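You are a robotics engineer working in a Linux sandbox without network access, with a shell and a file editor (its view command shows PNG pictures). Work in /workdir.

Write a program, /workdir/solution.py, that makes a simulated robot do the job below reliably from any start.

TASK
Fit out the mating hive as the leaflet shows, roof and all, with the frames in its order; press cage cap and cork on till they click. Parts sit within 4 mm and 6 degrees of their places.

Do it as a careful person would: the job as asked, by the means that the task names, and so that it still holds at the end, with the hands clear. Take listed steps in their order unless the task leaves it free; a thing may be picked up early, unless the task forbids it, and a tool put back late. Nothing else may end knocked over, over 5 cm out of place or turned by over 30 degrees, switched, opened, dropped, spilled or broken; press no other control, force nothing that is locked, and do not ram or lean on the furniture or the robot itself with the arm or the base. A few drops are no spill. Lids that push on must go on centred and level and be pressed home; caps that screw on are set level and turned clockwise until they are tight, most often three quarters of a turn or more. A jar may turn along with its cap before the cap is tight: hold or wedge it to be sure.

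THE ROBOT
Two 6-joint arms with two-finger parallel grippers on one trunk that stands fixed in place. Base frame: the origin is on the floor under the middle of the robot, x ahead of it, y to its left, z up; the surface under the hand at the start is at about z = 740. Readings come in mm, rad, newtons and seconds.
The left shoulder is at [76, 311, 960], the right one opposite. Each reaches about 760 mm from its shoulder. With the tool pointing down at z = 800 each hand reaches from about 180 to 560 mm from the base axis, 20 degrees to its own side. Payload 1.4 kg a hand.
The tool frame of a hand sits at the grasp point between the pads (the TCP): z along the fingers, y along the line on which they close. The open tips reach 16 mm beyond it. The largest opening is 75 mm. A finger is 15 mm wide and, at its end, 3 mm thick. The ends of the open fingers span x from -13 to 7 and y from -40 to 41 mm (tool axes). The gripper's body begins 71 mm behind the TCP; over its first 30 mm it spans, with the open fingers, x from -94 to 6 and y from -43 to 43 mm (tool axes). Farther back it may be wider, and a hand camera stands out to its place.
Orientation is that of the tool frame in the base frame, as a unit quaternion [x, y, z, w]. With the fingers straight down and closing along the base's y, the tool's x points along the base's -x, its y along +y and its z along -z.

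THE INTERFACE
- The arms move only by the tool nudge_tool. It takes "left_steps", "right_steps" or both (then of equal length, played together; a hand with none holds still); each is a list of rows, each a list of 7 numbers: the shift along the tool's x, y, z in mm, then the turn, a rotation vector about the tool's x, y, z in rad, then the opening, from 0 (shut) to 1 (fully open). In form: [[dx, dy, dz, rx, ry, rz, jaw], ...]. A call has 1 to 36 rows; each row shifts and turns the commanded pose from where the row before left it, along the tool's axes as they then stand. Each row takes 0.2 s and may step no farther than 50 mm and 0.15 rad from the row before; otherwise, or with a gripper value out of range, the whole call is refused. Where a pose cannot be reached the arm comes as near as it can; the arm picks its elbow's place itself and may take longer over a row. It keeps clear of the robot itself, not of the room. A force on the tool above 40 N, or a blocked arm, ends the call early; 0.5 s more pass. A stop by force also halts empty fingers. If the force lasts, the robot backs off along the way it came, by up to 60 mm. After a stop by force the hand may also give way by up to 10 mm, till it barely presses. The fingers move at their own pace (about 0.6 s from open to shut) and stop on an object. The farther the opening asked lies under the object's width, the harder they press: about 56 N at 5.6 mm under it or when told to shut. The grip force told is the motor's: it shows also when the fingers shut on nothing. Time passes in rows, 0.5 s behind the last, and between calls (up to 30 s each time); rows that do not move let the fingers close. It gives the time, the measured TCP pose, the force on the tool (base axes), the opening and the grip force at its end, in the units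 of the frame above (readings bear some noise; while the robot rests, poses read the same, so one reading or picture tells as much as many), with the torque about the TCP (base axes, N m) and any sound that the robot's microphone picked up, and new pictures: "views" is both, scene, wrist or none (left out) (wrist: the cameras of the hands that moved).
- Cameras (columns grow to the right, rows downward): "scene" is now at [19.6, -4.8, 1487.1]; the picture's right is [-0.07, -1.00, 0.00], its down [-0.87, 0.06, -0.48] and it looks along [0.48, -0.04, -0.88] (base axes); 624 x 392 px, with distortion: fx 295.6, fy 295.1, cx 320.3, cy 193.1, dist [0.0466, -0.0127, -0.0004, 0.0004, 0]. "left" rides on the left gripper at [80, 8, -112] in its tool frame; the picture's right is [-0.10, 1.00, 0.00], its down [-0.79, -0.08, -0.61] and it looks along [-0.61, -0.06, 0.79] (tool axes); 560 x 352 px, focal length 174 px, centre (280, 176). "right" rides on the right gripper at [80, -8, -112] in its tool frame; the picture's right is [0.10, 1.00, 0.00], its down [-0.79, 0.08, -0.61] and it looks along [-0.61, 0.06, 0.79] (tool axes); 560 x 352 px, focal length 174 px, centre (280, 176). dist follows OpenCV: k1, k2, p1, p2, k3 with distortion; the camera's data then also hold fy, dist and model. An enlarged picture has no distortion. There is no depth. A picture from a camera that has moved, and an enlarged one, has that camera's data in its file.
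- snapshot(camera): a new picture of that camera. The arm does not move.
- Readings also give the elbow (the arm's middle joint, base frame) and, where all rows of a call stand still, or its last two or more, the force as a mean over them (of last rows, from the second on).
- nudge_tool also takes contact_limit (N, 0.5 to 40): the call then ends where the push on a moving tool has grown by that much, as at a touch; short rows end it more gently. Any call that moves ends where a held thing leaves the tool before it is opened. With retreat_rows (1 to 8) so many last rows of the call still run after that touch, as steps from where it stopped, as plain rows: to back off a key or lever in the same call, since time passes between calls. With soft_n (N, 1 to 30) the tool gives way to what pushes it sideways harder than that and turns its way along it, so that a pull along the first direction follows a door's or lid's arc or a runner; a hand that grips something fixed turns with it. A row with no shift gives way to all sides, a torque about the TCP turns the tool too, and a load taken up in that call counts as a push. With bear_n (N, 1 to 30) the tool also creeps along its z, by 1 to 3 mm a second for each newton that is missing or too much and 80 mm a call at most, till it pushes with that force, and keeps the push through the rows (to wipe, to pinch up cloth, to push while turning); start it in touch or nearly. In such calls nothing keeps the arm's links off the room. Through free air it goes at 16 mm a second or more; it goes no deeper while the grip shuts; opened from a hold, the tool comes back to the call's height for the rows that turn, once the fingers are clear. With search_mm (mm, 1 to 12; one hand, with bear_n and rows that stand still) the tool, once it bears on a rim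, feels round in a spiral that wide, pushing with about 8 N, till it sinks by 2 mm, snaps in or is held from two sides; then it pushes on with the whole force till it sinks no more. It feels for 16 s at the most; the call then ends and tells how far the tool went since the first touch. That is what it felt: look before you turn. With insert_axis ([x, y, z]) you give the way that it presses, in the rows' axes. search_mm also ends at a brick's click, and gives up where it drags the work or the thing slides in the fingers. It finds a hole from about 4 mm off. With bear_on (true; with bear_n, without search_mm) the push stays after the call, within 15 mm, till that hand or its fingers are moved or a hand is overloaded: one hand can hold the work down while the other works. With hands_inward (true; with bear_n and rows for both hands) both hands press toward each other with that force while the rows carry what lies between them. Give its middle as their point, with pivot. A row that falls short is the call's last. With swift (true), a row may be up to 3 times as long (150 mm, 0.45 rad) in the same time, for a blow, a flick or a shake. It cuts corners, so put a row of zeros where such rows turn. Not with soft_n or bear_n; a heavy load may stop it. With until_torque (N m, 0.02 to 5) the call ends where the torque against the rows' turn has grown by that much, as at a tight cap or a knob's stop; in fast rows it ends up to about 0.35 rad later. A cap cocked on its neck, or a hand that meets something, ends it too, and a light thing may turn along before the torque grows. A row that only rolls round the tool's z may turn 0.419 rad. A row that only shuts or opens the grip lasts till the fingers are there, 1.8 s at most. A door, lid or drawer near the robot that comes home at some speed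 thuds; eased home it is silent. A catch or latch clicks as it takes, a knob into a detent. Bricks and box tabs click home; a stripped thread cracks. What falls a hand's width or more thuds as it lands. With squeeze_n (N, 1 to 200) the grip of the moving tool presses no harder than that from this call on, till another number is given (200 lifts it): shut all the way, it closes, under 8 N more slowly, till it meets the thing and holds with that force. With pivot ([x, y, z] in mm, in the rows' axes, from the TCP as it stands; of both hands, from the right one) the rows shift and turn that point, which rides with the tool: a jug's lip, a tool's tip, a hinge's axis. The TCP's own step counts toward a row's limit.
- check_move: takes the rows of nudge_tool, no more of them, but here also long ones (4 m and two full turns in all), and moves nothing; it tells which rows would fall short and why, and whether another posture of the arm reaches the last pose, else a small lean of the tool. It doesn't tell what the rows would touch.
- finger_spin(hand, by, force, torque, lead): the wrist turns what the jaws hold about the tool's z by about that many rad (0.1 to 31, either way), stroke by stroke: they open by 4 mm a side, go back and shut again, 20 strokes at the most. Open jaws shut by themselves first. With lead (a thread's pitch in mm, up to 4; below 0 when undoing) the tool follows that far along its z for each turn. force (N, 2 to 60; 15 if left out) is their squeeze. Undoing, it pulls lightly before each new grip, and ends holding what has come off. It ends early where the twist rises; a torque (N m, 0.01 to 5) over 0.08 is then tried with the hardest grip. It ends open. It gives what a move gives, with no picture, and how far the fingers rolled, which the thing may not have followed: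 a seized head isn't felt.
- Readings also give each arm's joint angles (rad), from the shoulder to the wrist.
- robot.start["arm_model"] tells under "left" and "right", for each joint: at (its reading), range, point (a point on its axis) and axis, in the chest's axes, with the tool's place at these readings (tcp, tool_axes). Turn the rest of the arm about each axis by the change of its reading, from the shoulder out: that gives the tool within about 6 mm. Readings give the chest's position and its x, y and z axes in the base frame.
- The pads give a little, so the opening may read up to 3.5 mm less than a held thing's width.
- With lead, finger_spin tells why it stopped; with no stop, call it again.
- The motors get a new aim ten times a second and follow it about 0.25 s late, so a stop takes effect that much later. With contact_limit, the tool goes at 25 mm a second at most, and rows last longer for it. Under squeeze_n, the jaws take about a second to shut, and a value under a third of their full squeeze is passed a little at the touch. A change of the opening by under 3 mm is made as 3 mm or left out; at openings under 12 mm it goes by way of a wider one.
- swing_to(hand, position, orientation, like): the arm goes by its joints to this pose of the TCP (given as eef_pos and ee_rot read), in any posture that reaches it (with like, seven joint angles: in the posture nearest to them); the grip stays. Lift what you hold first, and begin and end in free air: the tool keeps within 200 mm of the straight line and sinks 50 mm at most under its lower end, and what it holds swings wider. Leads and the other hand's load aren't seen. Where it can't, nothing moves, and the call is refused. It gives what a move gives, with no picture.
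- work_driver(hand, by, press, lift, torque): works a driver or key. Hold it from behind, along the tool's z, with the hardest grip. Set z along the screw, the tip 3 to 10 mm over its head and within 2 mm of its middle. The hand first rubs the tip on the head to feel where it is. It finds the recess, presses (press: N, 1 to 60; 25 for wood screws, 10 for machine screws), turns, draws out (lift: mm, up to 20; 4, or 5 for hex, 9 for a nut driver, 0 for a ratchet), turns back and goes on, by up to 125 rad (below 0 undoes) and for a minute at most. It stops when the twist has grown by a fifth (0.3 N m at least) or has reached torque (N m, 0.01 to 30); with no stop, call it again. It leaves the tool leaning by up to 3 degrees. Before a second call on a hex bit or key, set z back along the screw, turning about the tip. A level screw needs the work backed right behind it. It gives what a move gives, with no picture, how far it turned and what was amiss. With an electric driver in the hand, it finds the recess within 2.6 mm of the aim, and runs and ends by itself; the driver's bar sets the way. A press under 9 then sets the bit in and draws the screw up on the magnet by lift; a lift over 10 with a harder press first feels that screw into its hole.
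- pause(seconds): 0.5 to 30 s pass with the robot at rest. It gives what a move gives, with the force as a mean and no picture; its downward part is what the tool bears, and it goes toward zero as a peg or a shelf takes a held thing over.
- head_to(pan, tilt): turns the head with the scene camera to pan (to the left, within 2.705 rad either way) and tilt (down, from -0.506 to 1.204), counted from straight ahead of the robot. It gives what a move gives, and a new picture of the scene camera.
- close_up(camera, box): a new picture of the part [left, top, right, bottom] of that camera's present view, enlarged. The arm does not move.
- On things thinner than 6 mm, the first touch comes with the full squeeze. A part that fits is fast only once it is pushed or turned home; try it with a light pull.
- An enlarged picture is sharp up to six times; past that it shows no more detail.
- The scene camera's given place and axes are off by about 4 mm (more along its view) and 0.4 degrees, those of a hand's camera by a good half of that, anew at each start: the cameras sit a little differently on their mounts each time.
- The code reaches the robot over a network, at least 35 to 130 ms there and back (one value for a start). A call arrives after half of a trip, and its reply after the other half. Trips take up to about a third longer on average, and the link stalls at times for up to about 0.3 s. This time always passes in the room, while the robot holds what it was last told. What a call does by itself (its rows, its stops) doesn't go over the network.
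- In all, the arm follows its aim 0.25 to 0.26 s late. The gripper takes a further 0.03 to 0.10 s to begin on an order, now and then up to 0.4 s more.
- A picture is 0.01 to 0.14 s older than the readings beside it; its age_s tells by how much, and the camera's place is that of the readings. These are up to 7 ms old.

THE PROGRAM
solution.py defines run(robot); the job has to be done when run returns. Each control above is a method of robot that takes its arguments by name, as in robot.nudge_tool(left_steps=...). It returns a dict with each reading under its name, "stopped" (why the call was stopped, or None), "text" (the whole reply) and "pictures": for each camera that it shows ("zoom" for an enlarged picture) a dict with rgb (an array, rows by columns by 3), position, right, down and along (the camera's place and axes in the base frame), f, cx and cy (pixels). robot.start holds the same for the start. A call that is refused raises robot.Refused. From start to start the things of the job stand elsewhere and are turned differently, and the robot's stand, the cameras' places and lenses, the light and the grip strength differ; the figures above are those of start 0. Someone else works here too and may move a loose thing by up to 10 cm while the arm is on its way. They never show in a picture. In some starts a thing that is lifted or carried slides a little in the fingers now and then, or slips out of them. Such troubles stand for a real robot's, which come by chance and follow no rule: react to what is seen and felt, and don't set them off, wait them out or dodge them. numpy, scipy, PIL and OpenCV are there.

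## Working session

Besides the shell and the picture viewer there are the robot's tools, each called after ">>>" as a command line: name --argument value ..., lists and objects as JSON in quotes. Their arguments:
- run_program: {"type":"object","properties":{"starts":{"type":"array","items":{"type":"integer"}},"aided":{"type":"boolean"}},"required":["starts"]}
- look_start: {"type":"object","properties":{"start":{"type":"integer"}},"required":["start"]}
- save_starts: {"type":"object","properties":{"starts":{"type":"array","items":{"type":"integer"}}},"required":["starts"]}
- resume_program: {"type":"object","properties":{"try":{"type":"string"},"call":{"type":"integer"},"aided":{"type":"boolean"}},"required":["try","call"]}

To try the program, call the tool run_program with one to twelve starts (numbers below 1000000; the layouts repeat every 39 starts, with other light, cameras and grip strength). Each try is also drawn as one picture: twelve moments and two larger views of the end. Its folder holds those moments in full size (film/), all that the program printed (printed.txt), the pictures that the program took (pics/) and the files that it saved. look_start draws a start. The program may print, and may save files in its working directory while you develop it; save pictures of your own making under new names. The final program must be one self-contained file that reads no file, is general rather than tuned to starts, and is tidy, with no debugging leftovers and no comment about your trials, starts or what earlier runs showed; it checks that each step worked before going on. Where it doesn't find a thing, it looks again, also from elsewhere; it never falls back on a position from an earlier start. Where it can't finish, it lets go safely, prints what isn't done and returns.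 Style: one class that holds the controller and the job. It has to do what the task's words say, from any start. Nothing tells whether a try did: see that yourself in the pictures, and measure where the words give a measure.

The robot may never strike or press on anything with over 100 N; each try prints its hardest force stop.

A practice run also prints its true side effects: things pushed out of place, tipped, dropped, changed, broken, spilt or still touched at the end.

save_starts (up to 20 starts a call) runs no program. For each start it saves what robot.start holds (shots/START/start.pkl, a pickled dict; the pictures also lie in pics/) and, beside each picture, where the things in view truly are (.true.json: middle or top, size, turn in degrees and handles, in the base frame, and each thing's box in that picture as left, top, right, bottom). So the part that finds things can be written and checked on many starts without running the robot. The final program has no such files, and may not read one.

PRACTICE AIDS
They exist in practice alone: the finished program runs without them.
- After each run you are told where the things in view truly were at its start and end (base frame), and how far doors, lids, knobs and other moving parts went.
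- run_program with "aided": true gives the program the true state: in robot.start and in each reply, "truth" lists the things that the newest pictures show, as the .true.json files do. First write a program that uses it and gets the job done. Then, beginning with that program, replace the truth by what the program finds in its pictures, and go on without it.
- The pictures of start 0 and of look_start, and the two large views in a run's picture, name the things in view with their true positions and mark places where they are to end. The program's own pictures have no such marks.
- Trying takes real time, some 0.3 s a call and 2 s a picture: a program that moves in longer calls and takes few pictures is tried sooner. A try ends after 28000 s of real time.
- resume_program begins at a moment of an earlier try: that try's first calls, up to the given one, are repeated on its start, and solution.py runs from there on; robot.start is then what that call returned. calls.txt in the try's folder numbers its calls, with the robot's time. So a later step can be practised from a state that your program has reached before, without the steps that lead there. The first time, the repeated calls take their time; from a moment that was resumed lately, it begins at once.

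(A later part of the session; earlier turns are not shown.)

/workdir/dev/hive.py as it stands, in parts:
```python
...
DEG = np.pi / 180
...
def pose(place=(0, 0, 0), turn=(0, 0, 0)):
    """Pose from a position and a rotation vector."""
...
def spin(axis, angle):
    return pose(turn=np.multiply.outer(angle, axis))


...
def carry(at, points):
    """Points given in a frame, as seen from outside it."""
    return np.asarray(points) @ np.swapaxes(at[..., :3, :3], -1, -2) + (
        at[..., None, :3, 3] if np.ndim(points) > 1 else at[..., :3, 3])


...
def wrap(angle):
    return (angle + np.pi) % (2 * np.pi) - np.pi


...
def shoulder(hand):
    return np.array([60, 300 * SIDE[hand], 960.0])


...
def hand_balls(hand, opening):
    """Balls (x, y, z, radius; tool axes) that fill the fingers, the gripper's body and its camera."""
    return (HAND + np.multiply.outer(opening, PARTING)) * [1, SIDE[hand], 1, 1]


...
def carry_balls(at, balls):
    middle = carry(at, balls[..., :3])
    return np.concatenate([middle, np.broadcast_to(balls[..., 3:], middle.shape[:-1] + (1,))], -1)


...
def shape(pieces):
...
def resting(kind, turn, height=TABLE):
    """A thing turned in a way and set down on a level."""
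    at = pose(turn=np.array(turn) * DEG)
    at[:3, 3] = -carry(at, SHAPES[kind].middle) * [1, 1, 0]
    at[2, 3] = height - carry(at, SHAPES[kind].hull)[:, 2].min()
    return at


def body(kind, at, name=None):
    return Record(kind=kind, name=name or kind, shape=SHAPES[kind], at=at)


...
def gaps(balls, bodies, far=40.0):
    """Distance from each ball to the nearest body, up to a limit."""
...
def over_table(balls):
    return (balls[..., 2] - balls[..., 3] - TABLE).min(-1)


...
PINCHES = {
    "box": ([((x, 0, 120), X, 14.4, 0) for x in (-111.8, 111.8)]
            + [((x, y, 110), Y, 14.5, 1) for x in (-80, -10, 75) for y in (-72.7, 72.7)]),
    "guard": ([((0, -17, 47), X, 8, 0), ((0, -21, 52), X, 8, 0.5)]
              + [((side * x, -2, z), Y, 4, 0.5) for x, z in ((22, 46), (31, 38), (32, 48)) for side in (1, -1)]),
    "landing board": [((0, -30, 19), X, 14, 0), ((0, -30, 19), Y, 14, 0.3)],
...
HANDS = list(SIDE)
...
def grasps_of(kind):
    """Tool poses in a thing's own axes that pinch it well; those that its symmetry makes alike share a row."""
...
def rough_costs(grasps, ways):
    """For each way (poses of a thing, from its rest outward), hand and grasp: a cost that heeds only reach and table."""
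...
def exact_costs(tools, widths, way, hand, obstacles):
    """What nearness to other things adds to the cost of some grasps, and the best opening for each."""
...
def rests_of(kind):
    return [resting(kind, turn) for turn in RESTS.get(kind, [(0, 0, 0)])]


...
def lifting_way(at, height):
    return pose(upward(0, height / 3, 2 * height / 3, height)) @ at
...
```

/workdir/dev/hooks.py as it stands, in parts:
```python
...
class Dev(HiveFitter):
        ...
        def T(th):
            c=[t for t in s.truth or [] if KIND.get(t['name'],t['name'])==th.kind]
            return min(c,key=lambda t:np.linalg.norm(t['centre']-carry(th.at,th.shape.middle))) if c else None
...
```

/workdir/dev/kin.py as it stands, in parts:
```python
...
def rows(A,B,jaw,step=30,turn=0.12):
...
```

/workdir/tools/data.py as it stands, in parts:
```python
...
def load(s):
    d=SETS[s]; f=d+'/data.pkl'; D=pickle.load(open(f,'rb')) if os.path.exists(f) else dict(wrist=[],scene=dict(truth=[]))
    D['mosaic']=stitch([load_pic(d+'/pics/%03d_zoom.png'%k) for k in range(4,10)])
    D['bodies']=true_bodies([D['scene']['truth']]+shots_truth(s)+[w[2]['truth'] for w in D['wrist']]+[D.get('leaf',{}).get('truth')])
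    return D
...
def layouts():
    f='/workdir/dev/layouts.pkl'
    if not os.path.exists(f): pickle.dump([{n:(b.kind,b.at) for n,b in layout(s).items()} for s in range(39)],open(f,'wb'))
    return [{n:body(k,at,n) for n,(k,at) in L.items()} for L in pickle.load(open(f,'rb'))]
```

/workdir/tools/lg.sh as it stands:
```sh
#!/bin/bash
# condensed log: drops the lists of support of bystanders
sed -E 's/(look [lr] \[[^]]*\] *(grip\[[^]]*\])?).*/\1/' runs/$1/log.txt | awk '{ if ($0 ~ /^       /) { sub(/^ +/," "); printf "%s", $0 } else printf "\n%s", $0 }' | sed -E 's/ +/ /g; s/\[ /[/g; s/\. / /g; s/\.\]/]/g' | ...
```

View /workdir/runs/021_start27/film.png

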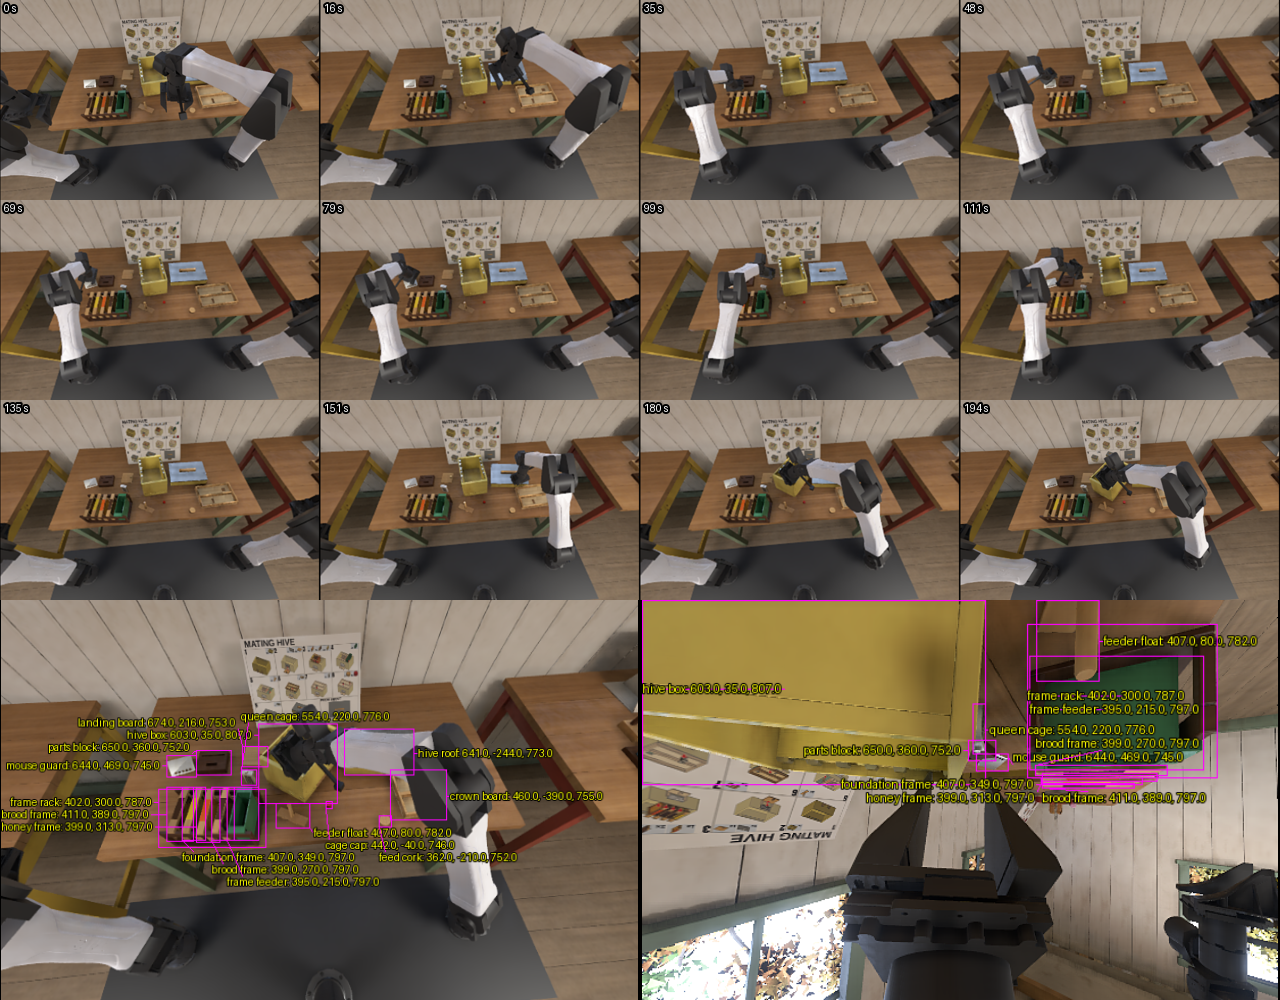

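```bash
cd /workdir && cat tools/g1.py tools/p2.py tools/mont.py; cd tools && python3 g1.py
```

```text
from data import *
Ls=layouts(); G=grasps_of('guard'); rows=[]
for s,W in enumerate(Ls):
    g=W['guard']; c=carry(g.at,g.shape.middle); d=shoulder('left')-c; up=g.at[:3,2]
    rel=wrap(np.arctan2(up[1],up[0])-np.arctan2(d[1],d[0]))/DEG
    r=rough_costs(G,[lifting_way(g.at,30)])[0]
    near=sorted((gaps(carry_balls(g.at,filling('guard')),[o],200.).min(),n) for n,o in W.items() if o is not g)[:2]
    rows.append((np.hypot(*d[:2]),'%2d d=%.0f dr=%.0f rel=%4.0f n=%d,%d '%(s,np.hypot(*d[:2]),np.hypot(*(shoulder('right')-c)[:2]),rel,*np.isfinite(r).sum(1))+' '.join('%s %.0f'%(n[:5],v) for v,n in near)))
for r in sorted(rows): print(r[1])
at=resting('guard',(60,0,0)); T=at@G.tools; ok=over_table(carry_balls(T,hand_balls('left',G.widths+9)))>0.5
import collections
C=collections.defaultdict(list)
for t,w,c in zip(T[ok],G.widths[ok],G.costs[ok]):
    if w==8: C['handle cam %s'%('toward plate' if t[1,0]>0 else 'away')].append(round(np.arctan2(t[1,2],-t[2,2])/DEG))
    else: C['faces'].append((round(np.arctan2(t[0,2],t[1,2])/DEG),round(np.arcsin(-t[2,2])/DEG)))
for k,v in C.items(): print(k,sorted(set(v)))
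from data import *
Ls=layouts()
for s in map(int,sys.argv[1:]):
    W=Ls[s]; line=''
    for st in STEPS:
        if st.name not in W: continue
        th=W[st.name]; racked='frame' in st.kind or (st.kind=='feeder' and th.at[2,3]>745); t=time.time(); ways=seat_way(st,W[st.base].at)
        ch=choose_moves(grasps_of(st.kind),lifting_way(th.at,112 if racked else 30),ways,lambda:[],[o for o in W.values() if o is not th])
        line+=' %s:%s'%(st.name[:4],'%s%.1f'%(ch[0].hand[0],ch[0].cost) if ch else '--')+('(%.0fs)'%(time.time()-t) if time.time()-t>3 else '')
        th.at=ways[0]
    print(s,line)
import sys,cv2,numpy as np
def mont(files,out,cols=2,scale=1.0,label=True):
    ims=[cv2.imread(f) if isinstance(f,str) else f for f in files]
    if scale!=1: ims=[cv2.resize(i,None,fx=scale,fy=scale,interpolation=cv2.INTER_CUBIC if scale>1 else cv2.INTER_AREA) for i in ims]
    h=max(i.shape[0] for i in ims);w=max(i.shape[1] for i in ims)
    rows=(len(ims)+cols-1)//cols
    M=np.zeros((rows*h,cols*w,3),np.uint8)
    for k,i in enumerate(ims):
        y,x=(k//cols)*h,(k%cols)*w
        M[y:y+i.shape[0],x:x+i.shape[1]]=i
        if label and isinstance(files[k],str):
            p=files[k].split('/')
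            cv2.putText(M,(p[1].split('_')[-1] if len(p)>2 else '')+' '+p[-1][:-4],(x+3,y+12),0,0.42,(0,255,255),1)
    cv2.imwrite(out,M)
if __name__=='__main__':
    mont(sys.argv[4:],sys.argv[1],int(sys.argv[2]),float(sys.argv[3]))
25 d=348 dr=806 rel= -37 n=67,0 rack 20 secon 46
32 d=370 dr=801 rel= 179 n=3,0 parts 31 rack 35
10 d=372 dr=748 rel=-174 n=3,0 parts 5 rack 58
24 d=376 dr=846 rel=-123 n=21,0 rack 75 secon 101
 3 d=423 dr=842 rel=-105 n=59,0 parts 0 feede 21
17 d=432 dr=842 rel= -72 n=97,0 rack 20 secon 47
37 d=436 dr=594 rel= -74 n=101,0 rack 13 landi 35
19 d=437 dr=707 rel=  20 n=144,86 parts 57 box 60
20 d=458 dr=946 rel=-148 n=0,0 rack 54 cage 62
13 d=473 dr=781 rel= 172 n=0,0 rack 10 parts 20
 5 d=483 dr=737 rel=-159 n=0,0 rack 19 honey 35
 9 d=490 dr=902 rel= -45 n=120,0 parts -6 rack 118
38 d=527 dr=665 rel= -97 n=46,0 rack 18 feede 36
11 d=546 dr=645 rel= -55 n=98,0 leafl 49 box 51
33 d=562 dr=790 rel= -57 n=93,0 landi 4 parts 5
31 d=574 dr=824 rel=   7 n=208,0 parts 58 landi 74
26 d=576 dr=754 rel=  98 n=39,43 parts 31 leafl 52
34 d=583 dr=847 rel=-115 n=0,0 parts -1 landi 143
14 d=592 dr=788 rel=  54 n=96,0 parts 9 leafl 78
27 d=604 dr=965 rel= 164 n=0,0 rack 113 secon 134
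21 d=609 dr=820 rel=  12 n=217,0 landi 35 rack 131
 2 d=614 dr=635 rel=  42 n=121,193 box 24 cap 46
16 d=623 dr=715 rel=  58 n=82,194 parts 11 landi 14
22 d=626 dr=973 rel= 118 n=12,0 parts 11 rack 142
 8 d=629 dr=867 rel=  42 n=109,0 parts 26 cage 134
35 d=633 dr=971 rel= -71 n=49,0 parts 35 landi 92
36 d=646 dr=821 rel= -28 n=135,0 parts 19 cage 41
23 d=649 dr=988 rel=-128 n=0,0 cage 82 parts 95
30 d=660 dr=887 rel=-151 n=0,0 cage 20 landi 42
18 d=677 dr=965 rel= -15 n=184,0 landi 146 rack 171
29 d=679 dr=919 rel=  -5 n=220,0 parts 113 landi 183
15 d=691 dr=944 rel=-137 n=0,0 leafl 59 parts 106
 0 d=702 dr=956 rel= -93 n=0,0 landi 70 parts 73
 4 d=715 dr=989 rel=-142 n=0,0 cage 95 landi 159
12 d=716 dr=822 rel= -26 n=123,0 leafl 21 landi 50
 1 d=721 dr=757 rel=-171 n=0,0 landi 33 box 36
 7 d=725 dr=939 rel=-126 n=0,0 cage 72 parts 91
28 d=738 dr=938 rel=  99 n=0,0 landi 58 cage 175
 6 d=742 dr=743 rel=  90 n=2,65 landi 46 box 78
handle cam toward plate [12, 24]
faces [(-52, 20), (-40, 24), (-27, 27), (-14, 29), (0, 30), (14, 29), (27, 27), (40, 24), (52, 20), (63, 14)]
```

```bash
cd /workdir/tools && cat > g2.py <<'E'
from data import *
Ls=layouts()
for kind,name in (('roof','roof'),('landing board','landing board'),('cage','cage'),('crown board','crown board'),('float','float')):
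    if kind=='roof': hive.PINCHES['roof']=[((x,0,57),Y,17,abs(x)/7) for x in (0,14,30,48)]
    G=grasps_of(kind); rows=[]
    for s,W in enumerate(Ls):
        if name not in W: continue
        g=W[name]; c=carry(g.at,g.shape.middle); h=min(HANDS,key=lambda h:np.hypot(*(shoulder(h)-c)[:2])); d=shoulder(h)-c
        ax=g.at[:3,0] if kind!='landing board' else -g.at[:3,1]
        rel=wrap(np.arctan2(ax[1],ax[0])-np.arctan2(d[1],d[0]))/DEG
        r=rough_costs(G,[lifting_way(g.at,30)])[0]; best=np.inf
        for side,hand in enumerate(HANDS):
            some=np.argsort(r[side])[:min(60,np.isfinite(r[side]).sum())]
            if len(some): best=min(best,(r[side][some]+exact_costs(G.tools[some],G.widths[some],lifting_way(g.at,30),hand,[o for o in W.values() if o is not g])[0]).min())
        rows.append((np.hypot(*d[:2]),'%d:d%.0f r%.0f n%d c%.0f'%(s,np.hypot(*d[:2]),rel,np.isfinite(r).sum(),best),best))
    print(kind,' | '.join(r[1] for r in sorted(rows) if r[2]>6.5 or r[0]>660))
E
python3 g2.py
```

```text
roof 22:d535 r90 n0 cinf | 13:d547 r102 n0 cinf | 17:d551 r90 n0 cinf | 12:d560 r103 n0 cinf | 2:d561 r-83 n0 cinf | 7:d562 r101 n0 cinf | 18:d562 r98 n0 cinf | 36:d572 r104 n0 cinf | 30:d574 r86 n0 cinf | 21:d581 r89 n0 cinf | 8:d586 r107 n0 cinf | 6:d608 r107 n0 cinf | 27:d611 r83 n0 cinf | 28:d615 r93 n0 cinf | 16:d653 r111 n0 cinf | 1:d653 r90 n0 cinf | 5:d655 r94 n0 cinf | 4:d661 r-152 n29 c1
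landing board 0:d560 r-94 n6 cinf | 29:d567 r-153 n4 cinf | 18:d587 r157 n4 cinf | 17:d617 r-87 n4 cinf | 26:d617 r-52 n8 cinf | 28:d622 r-63 n4 cinf | 5:d629 r166 n2 cinf | 7:d630 r29 n4 cinf | 4:d651 r-16 n4 cinf | 27:d652 r92 n2 cinf | 6:d653 r-76 n2 cinf | 36:d656 r-132 n2 cinf | 38:d675 r112 n0 cinf | 8:d680 r61 n2 cinf | 1:d709 r163 n0 cinf | 16:d740 r-147 n0 cinf
cage 11:d137 r113 n323 cinf | 12:d664 r-20 n24 cinf | 24:d668 r21 n22 c2 | 16:d708 r137 n0 cinf | 2:d709 r-65 n20 c2 | 1:d753 r-145 n0 cinf
crown board 
float 10:d248 r152 n2008 cinf | 11:d286 r70 n1988 cinf | 0:d628 r159 n228 cinf
```

```bash
cd /workdir && tail -42 runs/013_start1/solution.py | cut -c1-220; ls runs/013_start1/pics | head -40; python3 -c "
import cv2,glob,json
for f in sorted(glob.glob('runs/013_start1/pics/*zoom.png'))+sorted(glob.glob('runs/00[89]*/pics/*zoom.png'))[:8]:
    j=json.load(open(f[:-4]+'.json')); print(f,cv2.imread(f).shape,{k:j[k] for k in j if k in('f','cx','cy','along')})
"; cat tools/t6.py tools/t7.py
```

```text
    finally: log['t1']=time.time(); pickle.dump(log,open('data.pkl','wb'))
def go(robot,log):
    rng=np.random.default_rng(int(robot.start['left_eef_pos'][1]*10))
    robot.swing_to(hand='right',position=[130,-560,1000],orientation=[0,1,0,0])
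    robot.swing_to(hand='left',position=[130,560,1000],orientation=[0,1,0,0])
    r=robot.head_to(pan=0,tilt=0.95); pc=r['pictures']['scene']; log['scene']=r; truth=r['truth']
    uv=project(pc,[(x,y,z) for x,y,z in ((300,640,740),(300,-660,740),(190,0,740),(800,0,830))])
    lo,hi=np.maximum(uv.min(0),0),np.minimum(uv.max(0),(624,392))
    w=int(np.ceil(max((hi-lo)[0]/3,(hi-lo)[1]/2*1.6)/8)*8); hh=w*5//8
    l=int(np.clip((lo[0]+hi[0])/2-1.5*w,0,624-3*w)); t=int(np.clip((lo[1]+hi[1])/2-hh,0,392-2*hh))
    for j in range(2):
        for i in range(3): log['tiles'].append(robot.close_up(camera='scene',box=[l+i*w,t+j*hh,l+i*w+w,t+j*hh+hh]))
    th={t['name']:t for t in truth}
    b=np.array(th['hive box']['centre']); k=np.array(th['honey frame']['centre']); c=np.array(th['crown board']['centre'])
    log['leaf']=robot.close_up(camera='scene',box=zoombox(pc,[b[0]+270,b[1]+40,920],3.5))
    if abs(b[0]-496)+abs(b[1]-12)<3: return boxtest(robot,log)
    for h,tg,eye in (('left',k+[130,0,-40],k+[110,20,290]),('left',b+[150,60,-60],b+[60,120,270]),('left',b+[-60,0,0],b+[-150,100,230]),('left',k,k+[-100,60,200]),
                     ('right',b+[150,-40,-60],b+[60,-100,270]),('right',c,c+[-30,60,240]),('right',b,b+[-100,-100,230])):
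        T=safeview(h,tg,eye,truth,zmin=935,margin=15,seed=int(rng.integers(1000)),n=100000)
        if T is not None:
            try:
                swing(robot,h,T)
                log['wrist'].append((h,T,robot.nudge_tool(**{h+'_steps':[[0,0,0,0,0,0,1]]*2},views='wrist')))
            except robot.Refused as e: print(e)
        if tg is k: robot.swing_to(hand='left',position=[130,560,1000],orientation=[0,1,0,0])
def boxtest(robot,log):
    h='right'
    B=pose([496.5,12.5,740],rot([0,0,1],np.radians(-83)))@pose([0,4.5,0])
    G=pose([111.8,0,118],np.array([[0,1,0],[1,0,0],[0,0,-1.]]).T)
    G=min([G@pose(R=rot([0,0,1],r)@rot([0,1,0],a)) for r in (0,np.pi) for a in (-.35,.35)],key=lambda g:IK(h,B@g)[0][3]+9*(not IK(h,B@g)[1]))
    C=pose([0,0,80])@B@G; r=swing(robot,h,C)
    def mv(T,jaw,tag,tail=2,**kw):
        nonlocal C
        r=robot.nudge_tool(**{h+'_steps':rows(C,T,jaw,12,0.06)[:32]+[[0,0,0,0,0,0,jaw]]*tail},**kw); C=T
        print(tag,IK(h,C)[1],diff(C,reading(r,h)),r[h+'_contact_force'],r[h+'_ft_torque'],r[h+'_opening'],r['stopped'],[(t['centre'],t['yaw'],t['tilt']) for t in r.get('truth') or [] if t['name']=='hive box'])
        log['moves'].append((tag,h,IK(h,C)[0],r)); return r
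    mv(B@G,0.8,'down',views='wrist'); mv(B@G,0,'shut',4,views='both')
    B1=pose([-20,-30,0])@B; mv(B1@G,0,'slide',views='scene')
    B2=B1@pose(R=rot([0,0,1],-0.25)); mv(B2@G,0,'turn',views='scene')
    mv(pose([0,0,30])@B2@G,0,'lift',views='both'); mv(pose([0,0,60])@B2@G,0,'lift',views='both')
    B3=pose([-30,-40,0])@B@pose(R=rot([0,0,1],-0.9)); mv(pose([0,0,60])@B3@G,0,'turn',views='scene')
    mv(B3@G,0,'set',views='scene'); mv(B3@G,0.7,'open',4); mv(pose([0,0,80])@B3@G,0.7,'up',views='both')
000_left.json
000_left.png
000_right.json
000_right.png
000_scene.json
000_scene.png
003_scene.json
003_scene.png
004_zoom.json
004_zoom.png
005_zoom.json
005_zoom.png
006_zoom.json
006_zoom.png
007_zoom.json
007_zoom.png
008_zoom.json
008_zoom.png
009_zoom.json
009_zoom.png
010_zoom.json
010_zoom.png
012_left.json
012_left.png
015_left.json
015_left.png
017_left.json
017_left.png
020_left.json
020_left.png
023_right.json
023_right.png
026_right.json
026_right.png
028_right.json
028_right.png
runs/013_start1/pics/004_zoom.png (388, 624, 3) {'along': [0.581, 0.0004, -0.8139], 'f': 1086.0, 'cx': 911.9, 'cy': 289.2}
runs/013_start1/pics/005_zoom.png (388, 624, 3) {'along': [0.581, 0.0004, -0.8139], 'f': 1082.1, 'cx': 300.6, 'cy': 289.2}
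runs/013_start1/pics/006_zoom.png (388, 624, 3) {'along': [0.581, 0.0004, -0.8139], 'f': 1087.0, 'cx': -310.2, 'cy': 289.1}
runs/013_start1/pics/007_zoom.png (388, 624, 3) {'along': [0.581, 0.0004, -0.8139], 'f': 1089.0, 'cx': 912.9, 'cy': -97.8}
runs/013_start1/pics/008_zoom.png (388, 624, 3) {'along': [0.581, 0.0004, -0.8139], 'f': 1089.9, 'cx': 300.5, 'cy': -99.6}
runs/013_start1/pics/009_zoom.png (388, 624, 3) {'along': [0.581, 0.0004, -0.8139], 'f': 1089.0, 'cx': -310.4, 'cy': -97.4}
runs/013_start1/pics/010_zoom.png (388, 624, 3) {'along': [0.581, 0.0004, -0.8139], 'f': 882.3, 'cx': 309.7, 'cy': 504.3}
runs/008_start0/pics/004_zoom.png (388, 624, 3) {'along': [0.5832, 0.0007, -0.8123], 'f': 1025.0, 'cx': 326.7, 'cy': 170.2}
runs/008_start0/pics/005_zoom.png (388, 624, 3) {'along': [0.5832, 0.0007, -0.8123], 'f': 1764.5, 'cx': 764.2, 'cy': 281.1}
runs/008_start0/pics/006_zoom.png (388, 624, 3) {'along': [0.5833, 0.0007, -0.8123], 'f': 1768.8, 'cx': 906.5, 'cy': 465.9}
runs/008_start0/pics/007_zoom.png (388, 624, 3) {'along': [0.5833, 0.0007, -0.8123], 'f': 1768.8, 'cx': 794.5, 'cy': -213.6}
runs/008_start0/pics/008_zoom.png (388, 624, 3) {'along': [0.5833, 0.0007, -0.8123], 'f': 1768.8, 'cx': 188.8, 'cy': 353.1}
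runs/008_start0/pics/009_zoom.png (388, 624, 3) {'along': [0.5833, 0.0007, -0.8123], 'f': 1030.9, 'cx': -172.3, 'cy': 7.2}
runs/008_start0/pics/010_zoom.png (388, 624, 3) {'along': [0.5833, 0.0007, -0.8123], 'f': 1766.7, 'cx': 426.7, 'cy': 371.0}
runs/008_start0/pics/011_zoom.png (388, 624, 3) {'along': [0.5833, 0.0007, -0.8123], 'f': 1027.2, 'cx': -103.3, 'cy': 287.9}
from data import *
F=[];Lb=[];G=[]
def grab(view,marks,before,after,strength):
    global last
    want=tone_of(marks.paint,marks.normal)[:,:,None]; sp=PAINT_SPREADS[marks.paint][:,:,None]
    d0=want[1]-want[0]; d=after-before; k=np.array([1,3.,3]); 
    mis=[np.log1p((((t-want[i])/(sp[i]+.15*abs(d0)))**2).sum(-1)/3) for i,t in enumerate((before,after))]
    n0=np.linalg.norm(d0*k,axis=-1); n=np.linalg.norm(d*k,axis=-1); cos=(d*d0*k*k).sum(-1)/(n+.03)/(n0+.15)
    last=np.stack([np.log(strength+.02),strength/(strength+.1),mis[0]+mis[1],np.minimum(*mis),cos,cos**2,np.log1p((((d-d0)/(np.array([.3,.04,.04])+.3*abs(d0)))**2).sum(-1)/3),0*cos+1],-1)
    grab.s=strength
    return strength*0+1
hive.edge_weight=grab
for s in sorted(SETS):
    B,V=fitted_views(s)
    print(s,np.array([v.table for v in V])[[0,1,2,-1] if len(V)>2 else [0]].ravel()) if s in(3,14,20) else 0
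    for v in V:
        m=outline(v,B,[b for b in B if b.kind!='leaflet'],60); crossings(v,m,16); S=grab.s
        pk=np.zeros(S.shape,bool); pk[:,1:-1]=(S[:,1:-1]>=S[:,:-2])&(S[:,1:-1]>S[:,2:]); off=np.abs(np.arange(-16,17))+0*S
        use=pk&(off!=2); F.append(last[use]); Lb.append(off[use]<=1)
F=np.concatenate(F);Lb=np.concatenate(Lb); print(len(F),Lb.mean())
def logit(cols):
    A=F[:,cols]; w=np.zeros(len(cols))
    for it in range(10):
        p=1/(1+np.exp(-A@w)); w+=np.linalg.solve(A.T@(A*(p*(1-p))[:,None]),A.T@(Lb-p))
    print(cols,w,'ll %.4f'%np.mean(np.where(Lb,np.log(p),np.log(1-p))),'true pct',np.percentile(A[Lb]@w,[10,25,50,75]),'false',np.percentile(A[~Lb]@w,[50,75,90,97]))
for c in ([7],[1,7],[1,2,7],[1,4,7],[1,2,4,7],[0,2,4,7],[1,2,4,5,7],[1,2,4,6,7],[0,1,2,3,4,5,6,7]): logit(c)
from data import *
ORDER=['box','roof','crown board','leaflet','foundation frame','honey frame','brood frame','brood frame','rack','feeder','parts block','cap','cage','guard','cork','landing board','float']
def rests(k):
    if 'frame' in k: return [resting(k,(0,0,0),750)]
    if k=='feeder': return [resting(k,(0,0,0),750),resting(k,(0,0,0))]
    if k=='guard': return [resting(k,(60,0,0))]
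    return [resting(k,(0,0,0))]
for s in map(int,sys.argv[1:]):
    B,V=fitted_views(s); v=V[0]; known=[]; line=''; T=[]
    for k in ORDER:
        t=time.time(); b=search([v],known,k,rests(k),(560,0),(380,620)); T.append(time.time()-t)
        tr=[o for o in B if o.kind==k]; e=min([mismatch(k,b.at,o.at) for o in tr]+[999]) if b else 999
        line+=' %s%s'%(k[:4],'%.2f/%.2f/%.1f'%(b.proof.edges,b.proof.colour,b.proof.share) if b else '-')+('' if e<3 else '!%d'%e+('(%.1f)'%proof([v],B,tr[0]).share if tr else ''))
        if b and credit(b.proof)>.3: b.name+=str(len(known)); known.append(b)
    print(s,'%.0fs'%sum(T),line)
print(np.array(T))
```

```bash
cd /workdir/tools && cat > g3.py <<'E'
from data import *
import collections
for kind in ('landing board','cage','float','roof','crown board','cap','cork','feeder','brood frame','guard','box'):
    G=grasps_of(kind); at=rests_of(kind)[-1]; T=(at@G.tools); ok=over_table(carry_balls(T,hand_balls('left',G.widths+9)))>0.5
    C=collections.defaultdict(set)
    for t,w in zip(T[ok],G.widths[ok]): C[w].add(round(np.arccos(-t[2,2].clip(-1,1))/DEG))
    print(kind,len(T),ok.sum(),{float(k):sorted(v) for k,v in C.items()} if kind not in('guard',) else '')
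G=grasps_of('landing board'); print(np.c_[G.tools[:,:3,3],G.tools[:,:3,2],G.tools[:,:3,0],G.costs])
E
python3 g3.py
```

```text
landing board 101 64 {14.0: [0, 12, 24, 36, 48]}
cage 1864 594 {18.0: [0, 12, 24, 36, 48, 60, 72], 40.0: [0, 12, 24, 36, 48, 60, 72], 12.0: [48], 34.0: [36]}
float 3452 2184 {11.4: [0, 12, 24, 36, 48, 60, 72]}
roof 146 138 {17.0: [0, 12, 24, 36, 48, 60, 72]}
crown board 132 108 {11.0: [0, 12, 24, 36, 48]}
cap 11520 576 {19.0: [0, 12, 24, 36, 48]}
cork 11520 1440 {35.6: [0, 12, 24, 36, 48]}
feeder 512 504 {46.0: [0, 12, 24, 36, 48, 60, 72], 3.5: [0, 12, 24, 36, 48, 60, 72], 10.0: [90]}
brood frame 758 514 {19.0: [0, 12, 24, 36, 48, 60, 72, 84], 10.0: [90]}
guard 1067 249 
box 310 310 {14.4: [0, 12, 24, 36, 48, 60], 14.5: [0, 12, 24, 36, 48, 60]}
[[  0.   -29.01  19.1  ...   0.1   -0.99   1.08]
 [  0.   -24.03  19.63 ...   0.1   -0.99   1.21]
 [  0.   -20.05  20.05 ...   0.1   -0.99   1.06]
 ...
 [  5.97 -30.    19.63 ...   0.    -0.99   1.51]
 [  9.95 -30.    20.05 ...   0.    -0.99   1.36]
 [ 12.93 -30.    20.36 ...   0.    -0.99   1.45]]
```

```bash
cd /workdir/tools && cat > g4.py <<'E'
from data import *
G=grasps_of('guard'); at=resting('guard',(60,0,0)); ok=over_table(carry_balls(at@G.tools,hand_balls('left',G.widths+9)))>0.5
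ok&=(G.widths==4)&(G.tools[:,2,2]<-0.5)
B=[body('box',pose())]
for tilt in (8,11,14,17):
  for eng in (6,9,12):
    P=pose((0,-80.2,62.5-eng))@spin(X,tilt*DEG); out=[]
    for sp in (0,6):
        g=gaps(carry_balls(P@G.tools[ok],hand_balls('left',G.widths[ok]+sp)),B).min(1); az=np.round(np.arctan2(G.tools[ok][:,0,2],-G.tools[ok][:,2,2])/DEG)
        out.append({int(a):round(float(g[abs(az)==a].max()),1) for a in (0,12,24,36,48)})
    print(tilt,eng,'front %.1f'%(4*np.cos(tilt*DEG)+eng*np.tan(tilt*DEG)),out)
E
python3 g4.py; ls /workdir/view | head -30
```

```text
8 6 front 4.8 [{0: -0.7, 12: -1.2, 24: -2.3, 36: -2.8, 48: -5.8}, {0: -2.3, 12: -3.0, 24: -4.9, 36: -5.8, 48: -6.5}]
8 9 front 5.2 [{0: -1.9, 12: -2.0, 24: -2.3, 36: -2.9, 48: -7.4}, {0: -4.6, 12: -5.0, 24: -5.3, 36: -5.8, 48: -9.0}]
8 12 front 5.6 [{0: -1.9, 12: -2.0, 24: -2.3, 36: -5.4, 48: -7.4}, {0: -4.9, 12: -5.0, 24: -5.3, 36: -6.1, 48: -10.4}]
11 6 front 5.1 [{0: 2.9, 12: 2.6, 24: 1.8, 36: 1.1, 48: -2.6}, {0: 0.5, 12: 0.0, 24: -1.1, 36: -1.8, 48: -4.7}]
11 9 front 5.7 [{0: 2.4, 12: 2.2, 24: 1.8, 36: -0.1, 48: -3.2}, {0: -0.5, 12: -0.7, 24: -1.1, 36: -1.8, 48: -6.1}]
11 12 front 6.3 [{0: 2.4, 12: 2.2, 24: 1.3, 36: -1.6, 48: -3.2}, {0: -0.6, 12: -0.7, 24: -1.1, 36: -3.9, 48: -6.1}]
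14 6 front 5.4 [{0: 6.9, 12: 6.6, 24: 5.9, 36: 5.0, 48: 1.3}, {0: 4.3, 12: 3.9, 24: 3.0, 36: 2.2, 48: -1.2}]
14 9 front 6.1 [{0: 6.6, 12: 6.5, 24: 5.9, 36: 3.6, 48: 1.1}, {0: 3.7, 12: 3.5, 24: 3.0, 36: 1.4, 48: -1.8}]
14 12 front 6.9 [{0: 6.6, 12: 6.5, 24: 5.0, 36: 2.7, 48: 1.1}, {0: 3.7, 12: 3.5, 24: 2.9, 36: 0.1, 48: -1.8}]
17 6 front 5.7 [{0: 10.9, 12: 10.6, 24: 10.0, 36: 8.6, 48: 5.4}, {0: 8.0, 12: 7.7, 24: 7.1, 36: 6.1, 48: 2.7}]
17 9 front 6.6 [{0: 10.9, 12: 10.6, 24: 10.0, 36: 7.6, 48: 5.3}, {0: 8.0, 12: 7.7, 24: 7.1, 36: 5.2, 48: 2.4}]
17 12 front 7.5 [{0: 10.8, 12: 10.6, 24: 9.1, 36: 7.1, 48: 5.3}, {0: 8.0, 12: 7.7, 24: 6.7, 36: 4.4, 48: 2.4}]
a.png
b.png
sum.txt
```

```bash
cd /workdir && cat dev/exp3.py; tools/lg.sh 019_start12 | tail -32; grep -h "!" runs/01[6-9]*/log.txt | cut -c1-230 | sed -E 's/^[0-9|]+ +//' | sort | uniq -c | sort -rn | head -20
```

```text
K=np.array([80,80,80,10,10,10.])*1000
def job(d):
    d.from_truth(0); R=[]
    for h,spots in (('left',[(330,520,0,0),(420,600,.5,0),(520,600,.9,0),(420,600,.5,1.2)]),('right',[(300,-620,0,0),(400,-640,.5,-1.0)])):
        a=d.arms[h]; calib(d,a)
        for x,y,pitch,roll in spots:
            az=np.arctan2(y-300*SIDE[h],x-60); T=spin(Z,az)@spin(Y,np.pi-pitch)@spin(Z,roll); T=pose([x,y,742])@T@pose(-16*Z)
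            try:
                d.travel(a,pose(40*Z)@T,0); d.look(a); d.glide(a,[pose(-2*Z)@T],4,free=False); t0=tool_of(a); d.say('touch',carry(t0,16*Z),d.force(a))
                for N in (5,10,18,26,32,15,0):
                    J=point_rates(h,a.q+offsets_of(a),carry(tool_of(a),16*Z))[:3]
                    aim=a.q+a.sag+J.T@(-N*Z)/K
                    d.nudge(a,[(a.aim+aim)/2,aim,aim,aim]); t=tool_of(a)
                    d.say(N,'F',d.force(a),'tip',carry(t,16*Z)-carry(t0,16*Z),'turn',dd(t0,t)[3:],'dq',(a.aim-a.q)/DEG)
                    R.append((h,a.aim,a.q,d.force(a),np.array(d.reply[h+'_ft_torque'])))
                d.glide(a,[pose(50*Z)@T])
            except RuntimeError as e: d.say('TROUBLE',e)
    pickle.dump(R,open('press.pkl','wb'))
def run(robot): main(robot,job)
35|62 ! nudge_tool stopped in row 4 (left hand): the arm was blocked (hand on something outside); the commanded pose is now the measured one ['stopped in row 4 (left hand): the arm was blocked (hand on something outside); the commanded pose is now th
36|62 TROUBLE the left arm was stopped: stopped in row 4 (left hand): the arm was blocked (hand on something outside); the commanded pose is now the measured one
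38|66 look l [3.1 -2.4 -2.8 -1.3 0.5 -1.2] 
39|70 touch [421.8 601.1 741.2] [1.2 -0.8 3.6]
40|71 5 F [0.5 -0.2 3.4] tip [-8.1 -8.4 -6.9] turn [-1.8 1.8 -0.2] dq [0.2 1.4 0.4 1.1 -0.7 -0.4]
41|73 10 F [1.1 0.2 4.8] tip [-24 -23.5 -23.4] turn [-5.5 4.9 -0.7] dq [-0.1 2 1.1 2.4 -0.9 -1 ]
42|74 18 F [2.1 1.3 16.1] tip [-27.4 -25.9 -26.4] turn [-6.2 5.3 -0.5] dq [-0.1 5.1 2.7 7.6 -3.8 -1.2]
43|76 26 F [1.4 3 23.4] tip [-30.5 -27.5 -31.6] turn [-7.2 5.1 0.1] dq [-0.4 7.1 3.9 11.3 -5 -1.5]
44|77 32 F [2.6 4.1 26.7] tip [-33.2 -28.7 -37.6] turn [-9.2 4.4 0.5] dq [-0.9 8.6 5.2 13.1 -4.7 -2.1]
45|79 15 F [1.2 -0.6 17.6] tip [-27.7 -23 -30.8] turn [-8.7 2.9 0.6] dq [-0.4 5 2.7 6.3 -2.1 -1 ]
46|80 0 F [2.4 0.3 0.2] tip [-24.2 -20.4 -27.5] turn [-8.2 2.2 0.6] dq [0 0.2 0.1 0.4 -0 0.1]
50|90 look r [-2.5 0.8 -0.9 0.5 0.7 -0.7] 
51|90 look r [0.1 0.5 0.2 0 0 -0.2] 
53|95 look r [4.7 2.1 2 0.1 -0.2 0.1] 
54|99 touch [301.3 -627.4 743.5] [1.3 -1.9 5.3]
55|100 5 F [-3.6 5.8 5.4] tip [-0.5 -0.9 0.3] turn [0.2 0.3 -0.1] dq [0.2 0.8 1.4 -1.9 0.3 -0 ]
56|102 10 F [-2.6 6.1 9.2] tip [-1.5 -1 -0.5] turn [0.6 0.7 -0.2] dq [0.3 2 2 -3.2 0.2 0.1]
57|103 18 F [-4.3 7 19 ] tip [-2.2 -1.5 -1.4] turn [1 1 -0.3] dq [0.3 4.2 3 -5.3 0.2 0.1]
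58|104 26 F [-1.8 5.9 25.7] tip [-1.6 -1.7 -2.2] turn [1.6 1.3 -0.3] dq [0.1 6.1 4.6 -8.2 0.2 0.1]
59|106 32 F [-2 4.5 30.7] tip [-3.6 -0.4 -5.8] turn [2.5 1.9 -0.4] dq [0.3 7.6 4.9 -10.1 0.3 0.1]
60|107 15 F [-4.1 7.8 16.5] tip [-1.4 -2 -1.1] turn [2.4 1.8 -0.3] dq [0 4.1 2.7 -5.6 0.2 0.1]
61|109 0 F [-3 8 1.6] tip [-1.3 -0.5 1.1] turn [2.8 2.1 -0.2] dq [0 -0.2 0.4 -0.9 0 -0 ]
64|114 look r [-1.4 -4.2 -3.2 0.5 0.4 0.7] 
65|118 touch [395.1 -647 742.2] [-0.9 -0.6 6.3]
66|119 5 F [-5 5.9 5.2] tip [-1.5 -1.4 -0.2] turn [0.3 0.1 -0.2] dq [0.5 1 1.6 2.1 1.1 0.5]
67|121 10 F [-3.5 4.2 9.7] tip [-2.8 -1.3 -1 ] turn [0.5 0.3 -0.4] dq [0.3 2.7 2.2 5.2 2.3 1 ]
68|122 18 F [-1.3 5.2 18.4] tip [-5.7 0.1 -4.1] turn [1.3 1.2 -0.6] dq [0.3 4.9 4.5 8.2 4.2 1.7]
69|124 26 F [-0.1 5 25.1] tip [-10 3.7 -11.5] turn [2.4 2.3 -0.6] dq [0.3 7.1 5.6 12.2 5.9 2.5]
70|125 32 F [-3 5.4 32 ] tip [-11 3.8 -13.2] turn [2.8 2.5 -0.8] dq [0.3 9.5 6.5 14.7 7.4 2.8]
71|127 15 F [-1.4 3.9 19.8] tip [-4.5 -0.7 -3.3] turn [2.1 1.9 -0.5] dq [0.1 4.9 4.4 5.7 3.5 1.6]
72|129 0 F [-5.1 5.7 1.3] tip [-2.6 -4.7 2 ] turn [1.4 1.5 -0.5] dq [0.3 -0.1 0.6 -0.2 0.3 0.2]
73|131 real 130
     96 ! nudge_tool None ['stops so far: 1, the hardest at 41 N']
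      8 ! swing_to None ['stops so far: 1, the hardest at 41 N']
      2 ! nudge_tool stopped in row 6 (right hand): the held thing left the tool; the commanded pose is now the measured one ['stopped in row 6 (right hand): the held thing left the tool; the commanded pose is now the measured 
      1 ! nudge_tool stopped in row 7 (left hand): the held thing left the tool; the commanded pose is now the measured one ['heard: thud', 'stops so far: 1, the hardest at 41 N', 'stopped in row 7 (left hand): the held thing l
      1 ! nudge_tool stopped in row 4 (left hand): the arm was blocked (hand on something outside); the commanded pose is now the measured one ['stopped in row 4 (left hand): the arm was blocked (hand on something outside); the c
      1 ! nudge_tool stopped in row 3 (left hand): it sank and bears again, or is held from two sides; the commanded pose is now the measured one ['the left tool went since the first touch: [0.2, -0.4, -1.3]', 'heard: snap', 's
      1 ! nudge_tool stopped in row 2 (right hand): the force on the tool passed its limit at 47 N (the readings are from after the stop); the commanded pose is now the measured one ['stopped in row 2 (right hand): the force on t
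      1 ! nudge_tool stopped in row 2 (right hand): the force on the tool passed its limit at 45 N (the readings are from after the stop); the commanded pose is now the measured one ['stopped in row 2 (right hand): the force on t
      1 ! nudge_tool stopped in row 2 (left hand): the force on the tool passed its limit at 41 N (the readings are from after the stop); the commanded pose is now the measured one ['stops so far: 1, the hardest at 41 N', 'stopp
      1 ! nudge_tool None ['the right tool went since the first touch: [1.9, 0.7, -1.4]']
      1 ! nudge_tool None ['the right tool went since the first touch: [1.9, -4.1, -0.4]']
      1 ! nudge_tool None ['the right tool went since the first touch: [0.8, -0.2, -0.5]']
      1 ! nudge_tool None ['the right tool went since the first touch: [0.8, -0.1, 0.1]']
      1 ! nudge_tool None ['the right tool went since the first touch: [0.7, 0.7, -1.9]']
      1 ! nudge_tool None ['the right tool went since the first touch: [0.4, 0.2, -0.5]']
      1 ! nudge_tool None ['the right tool went since the first touch: [-0.1, -0.8, -0.1]']
      1 ! nudge_tool None ['the left tool went since the first touch: [0.5, -0.6, -0.2]']
      1 ! nudge_tool None ['the left tool went since the first touch: [0.3, -2.6, -1.0]']
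```

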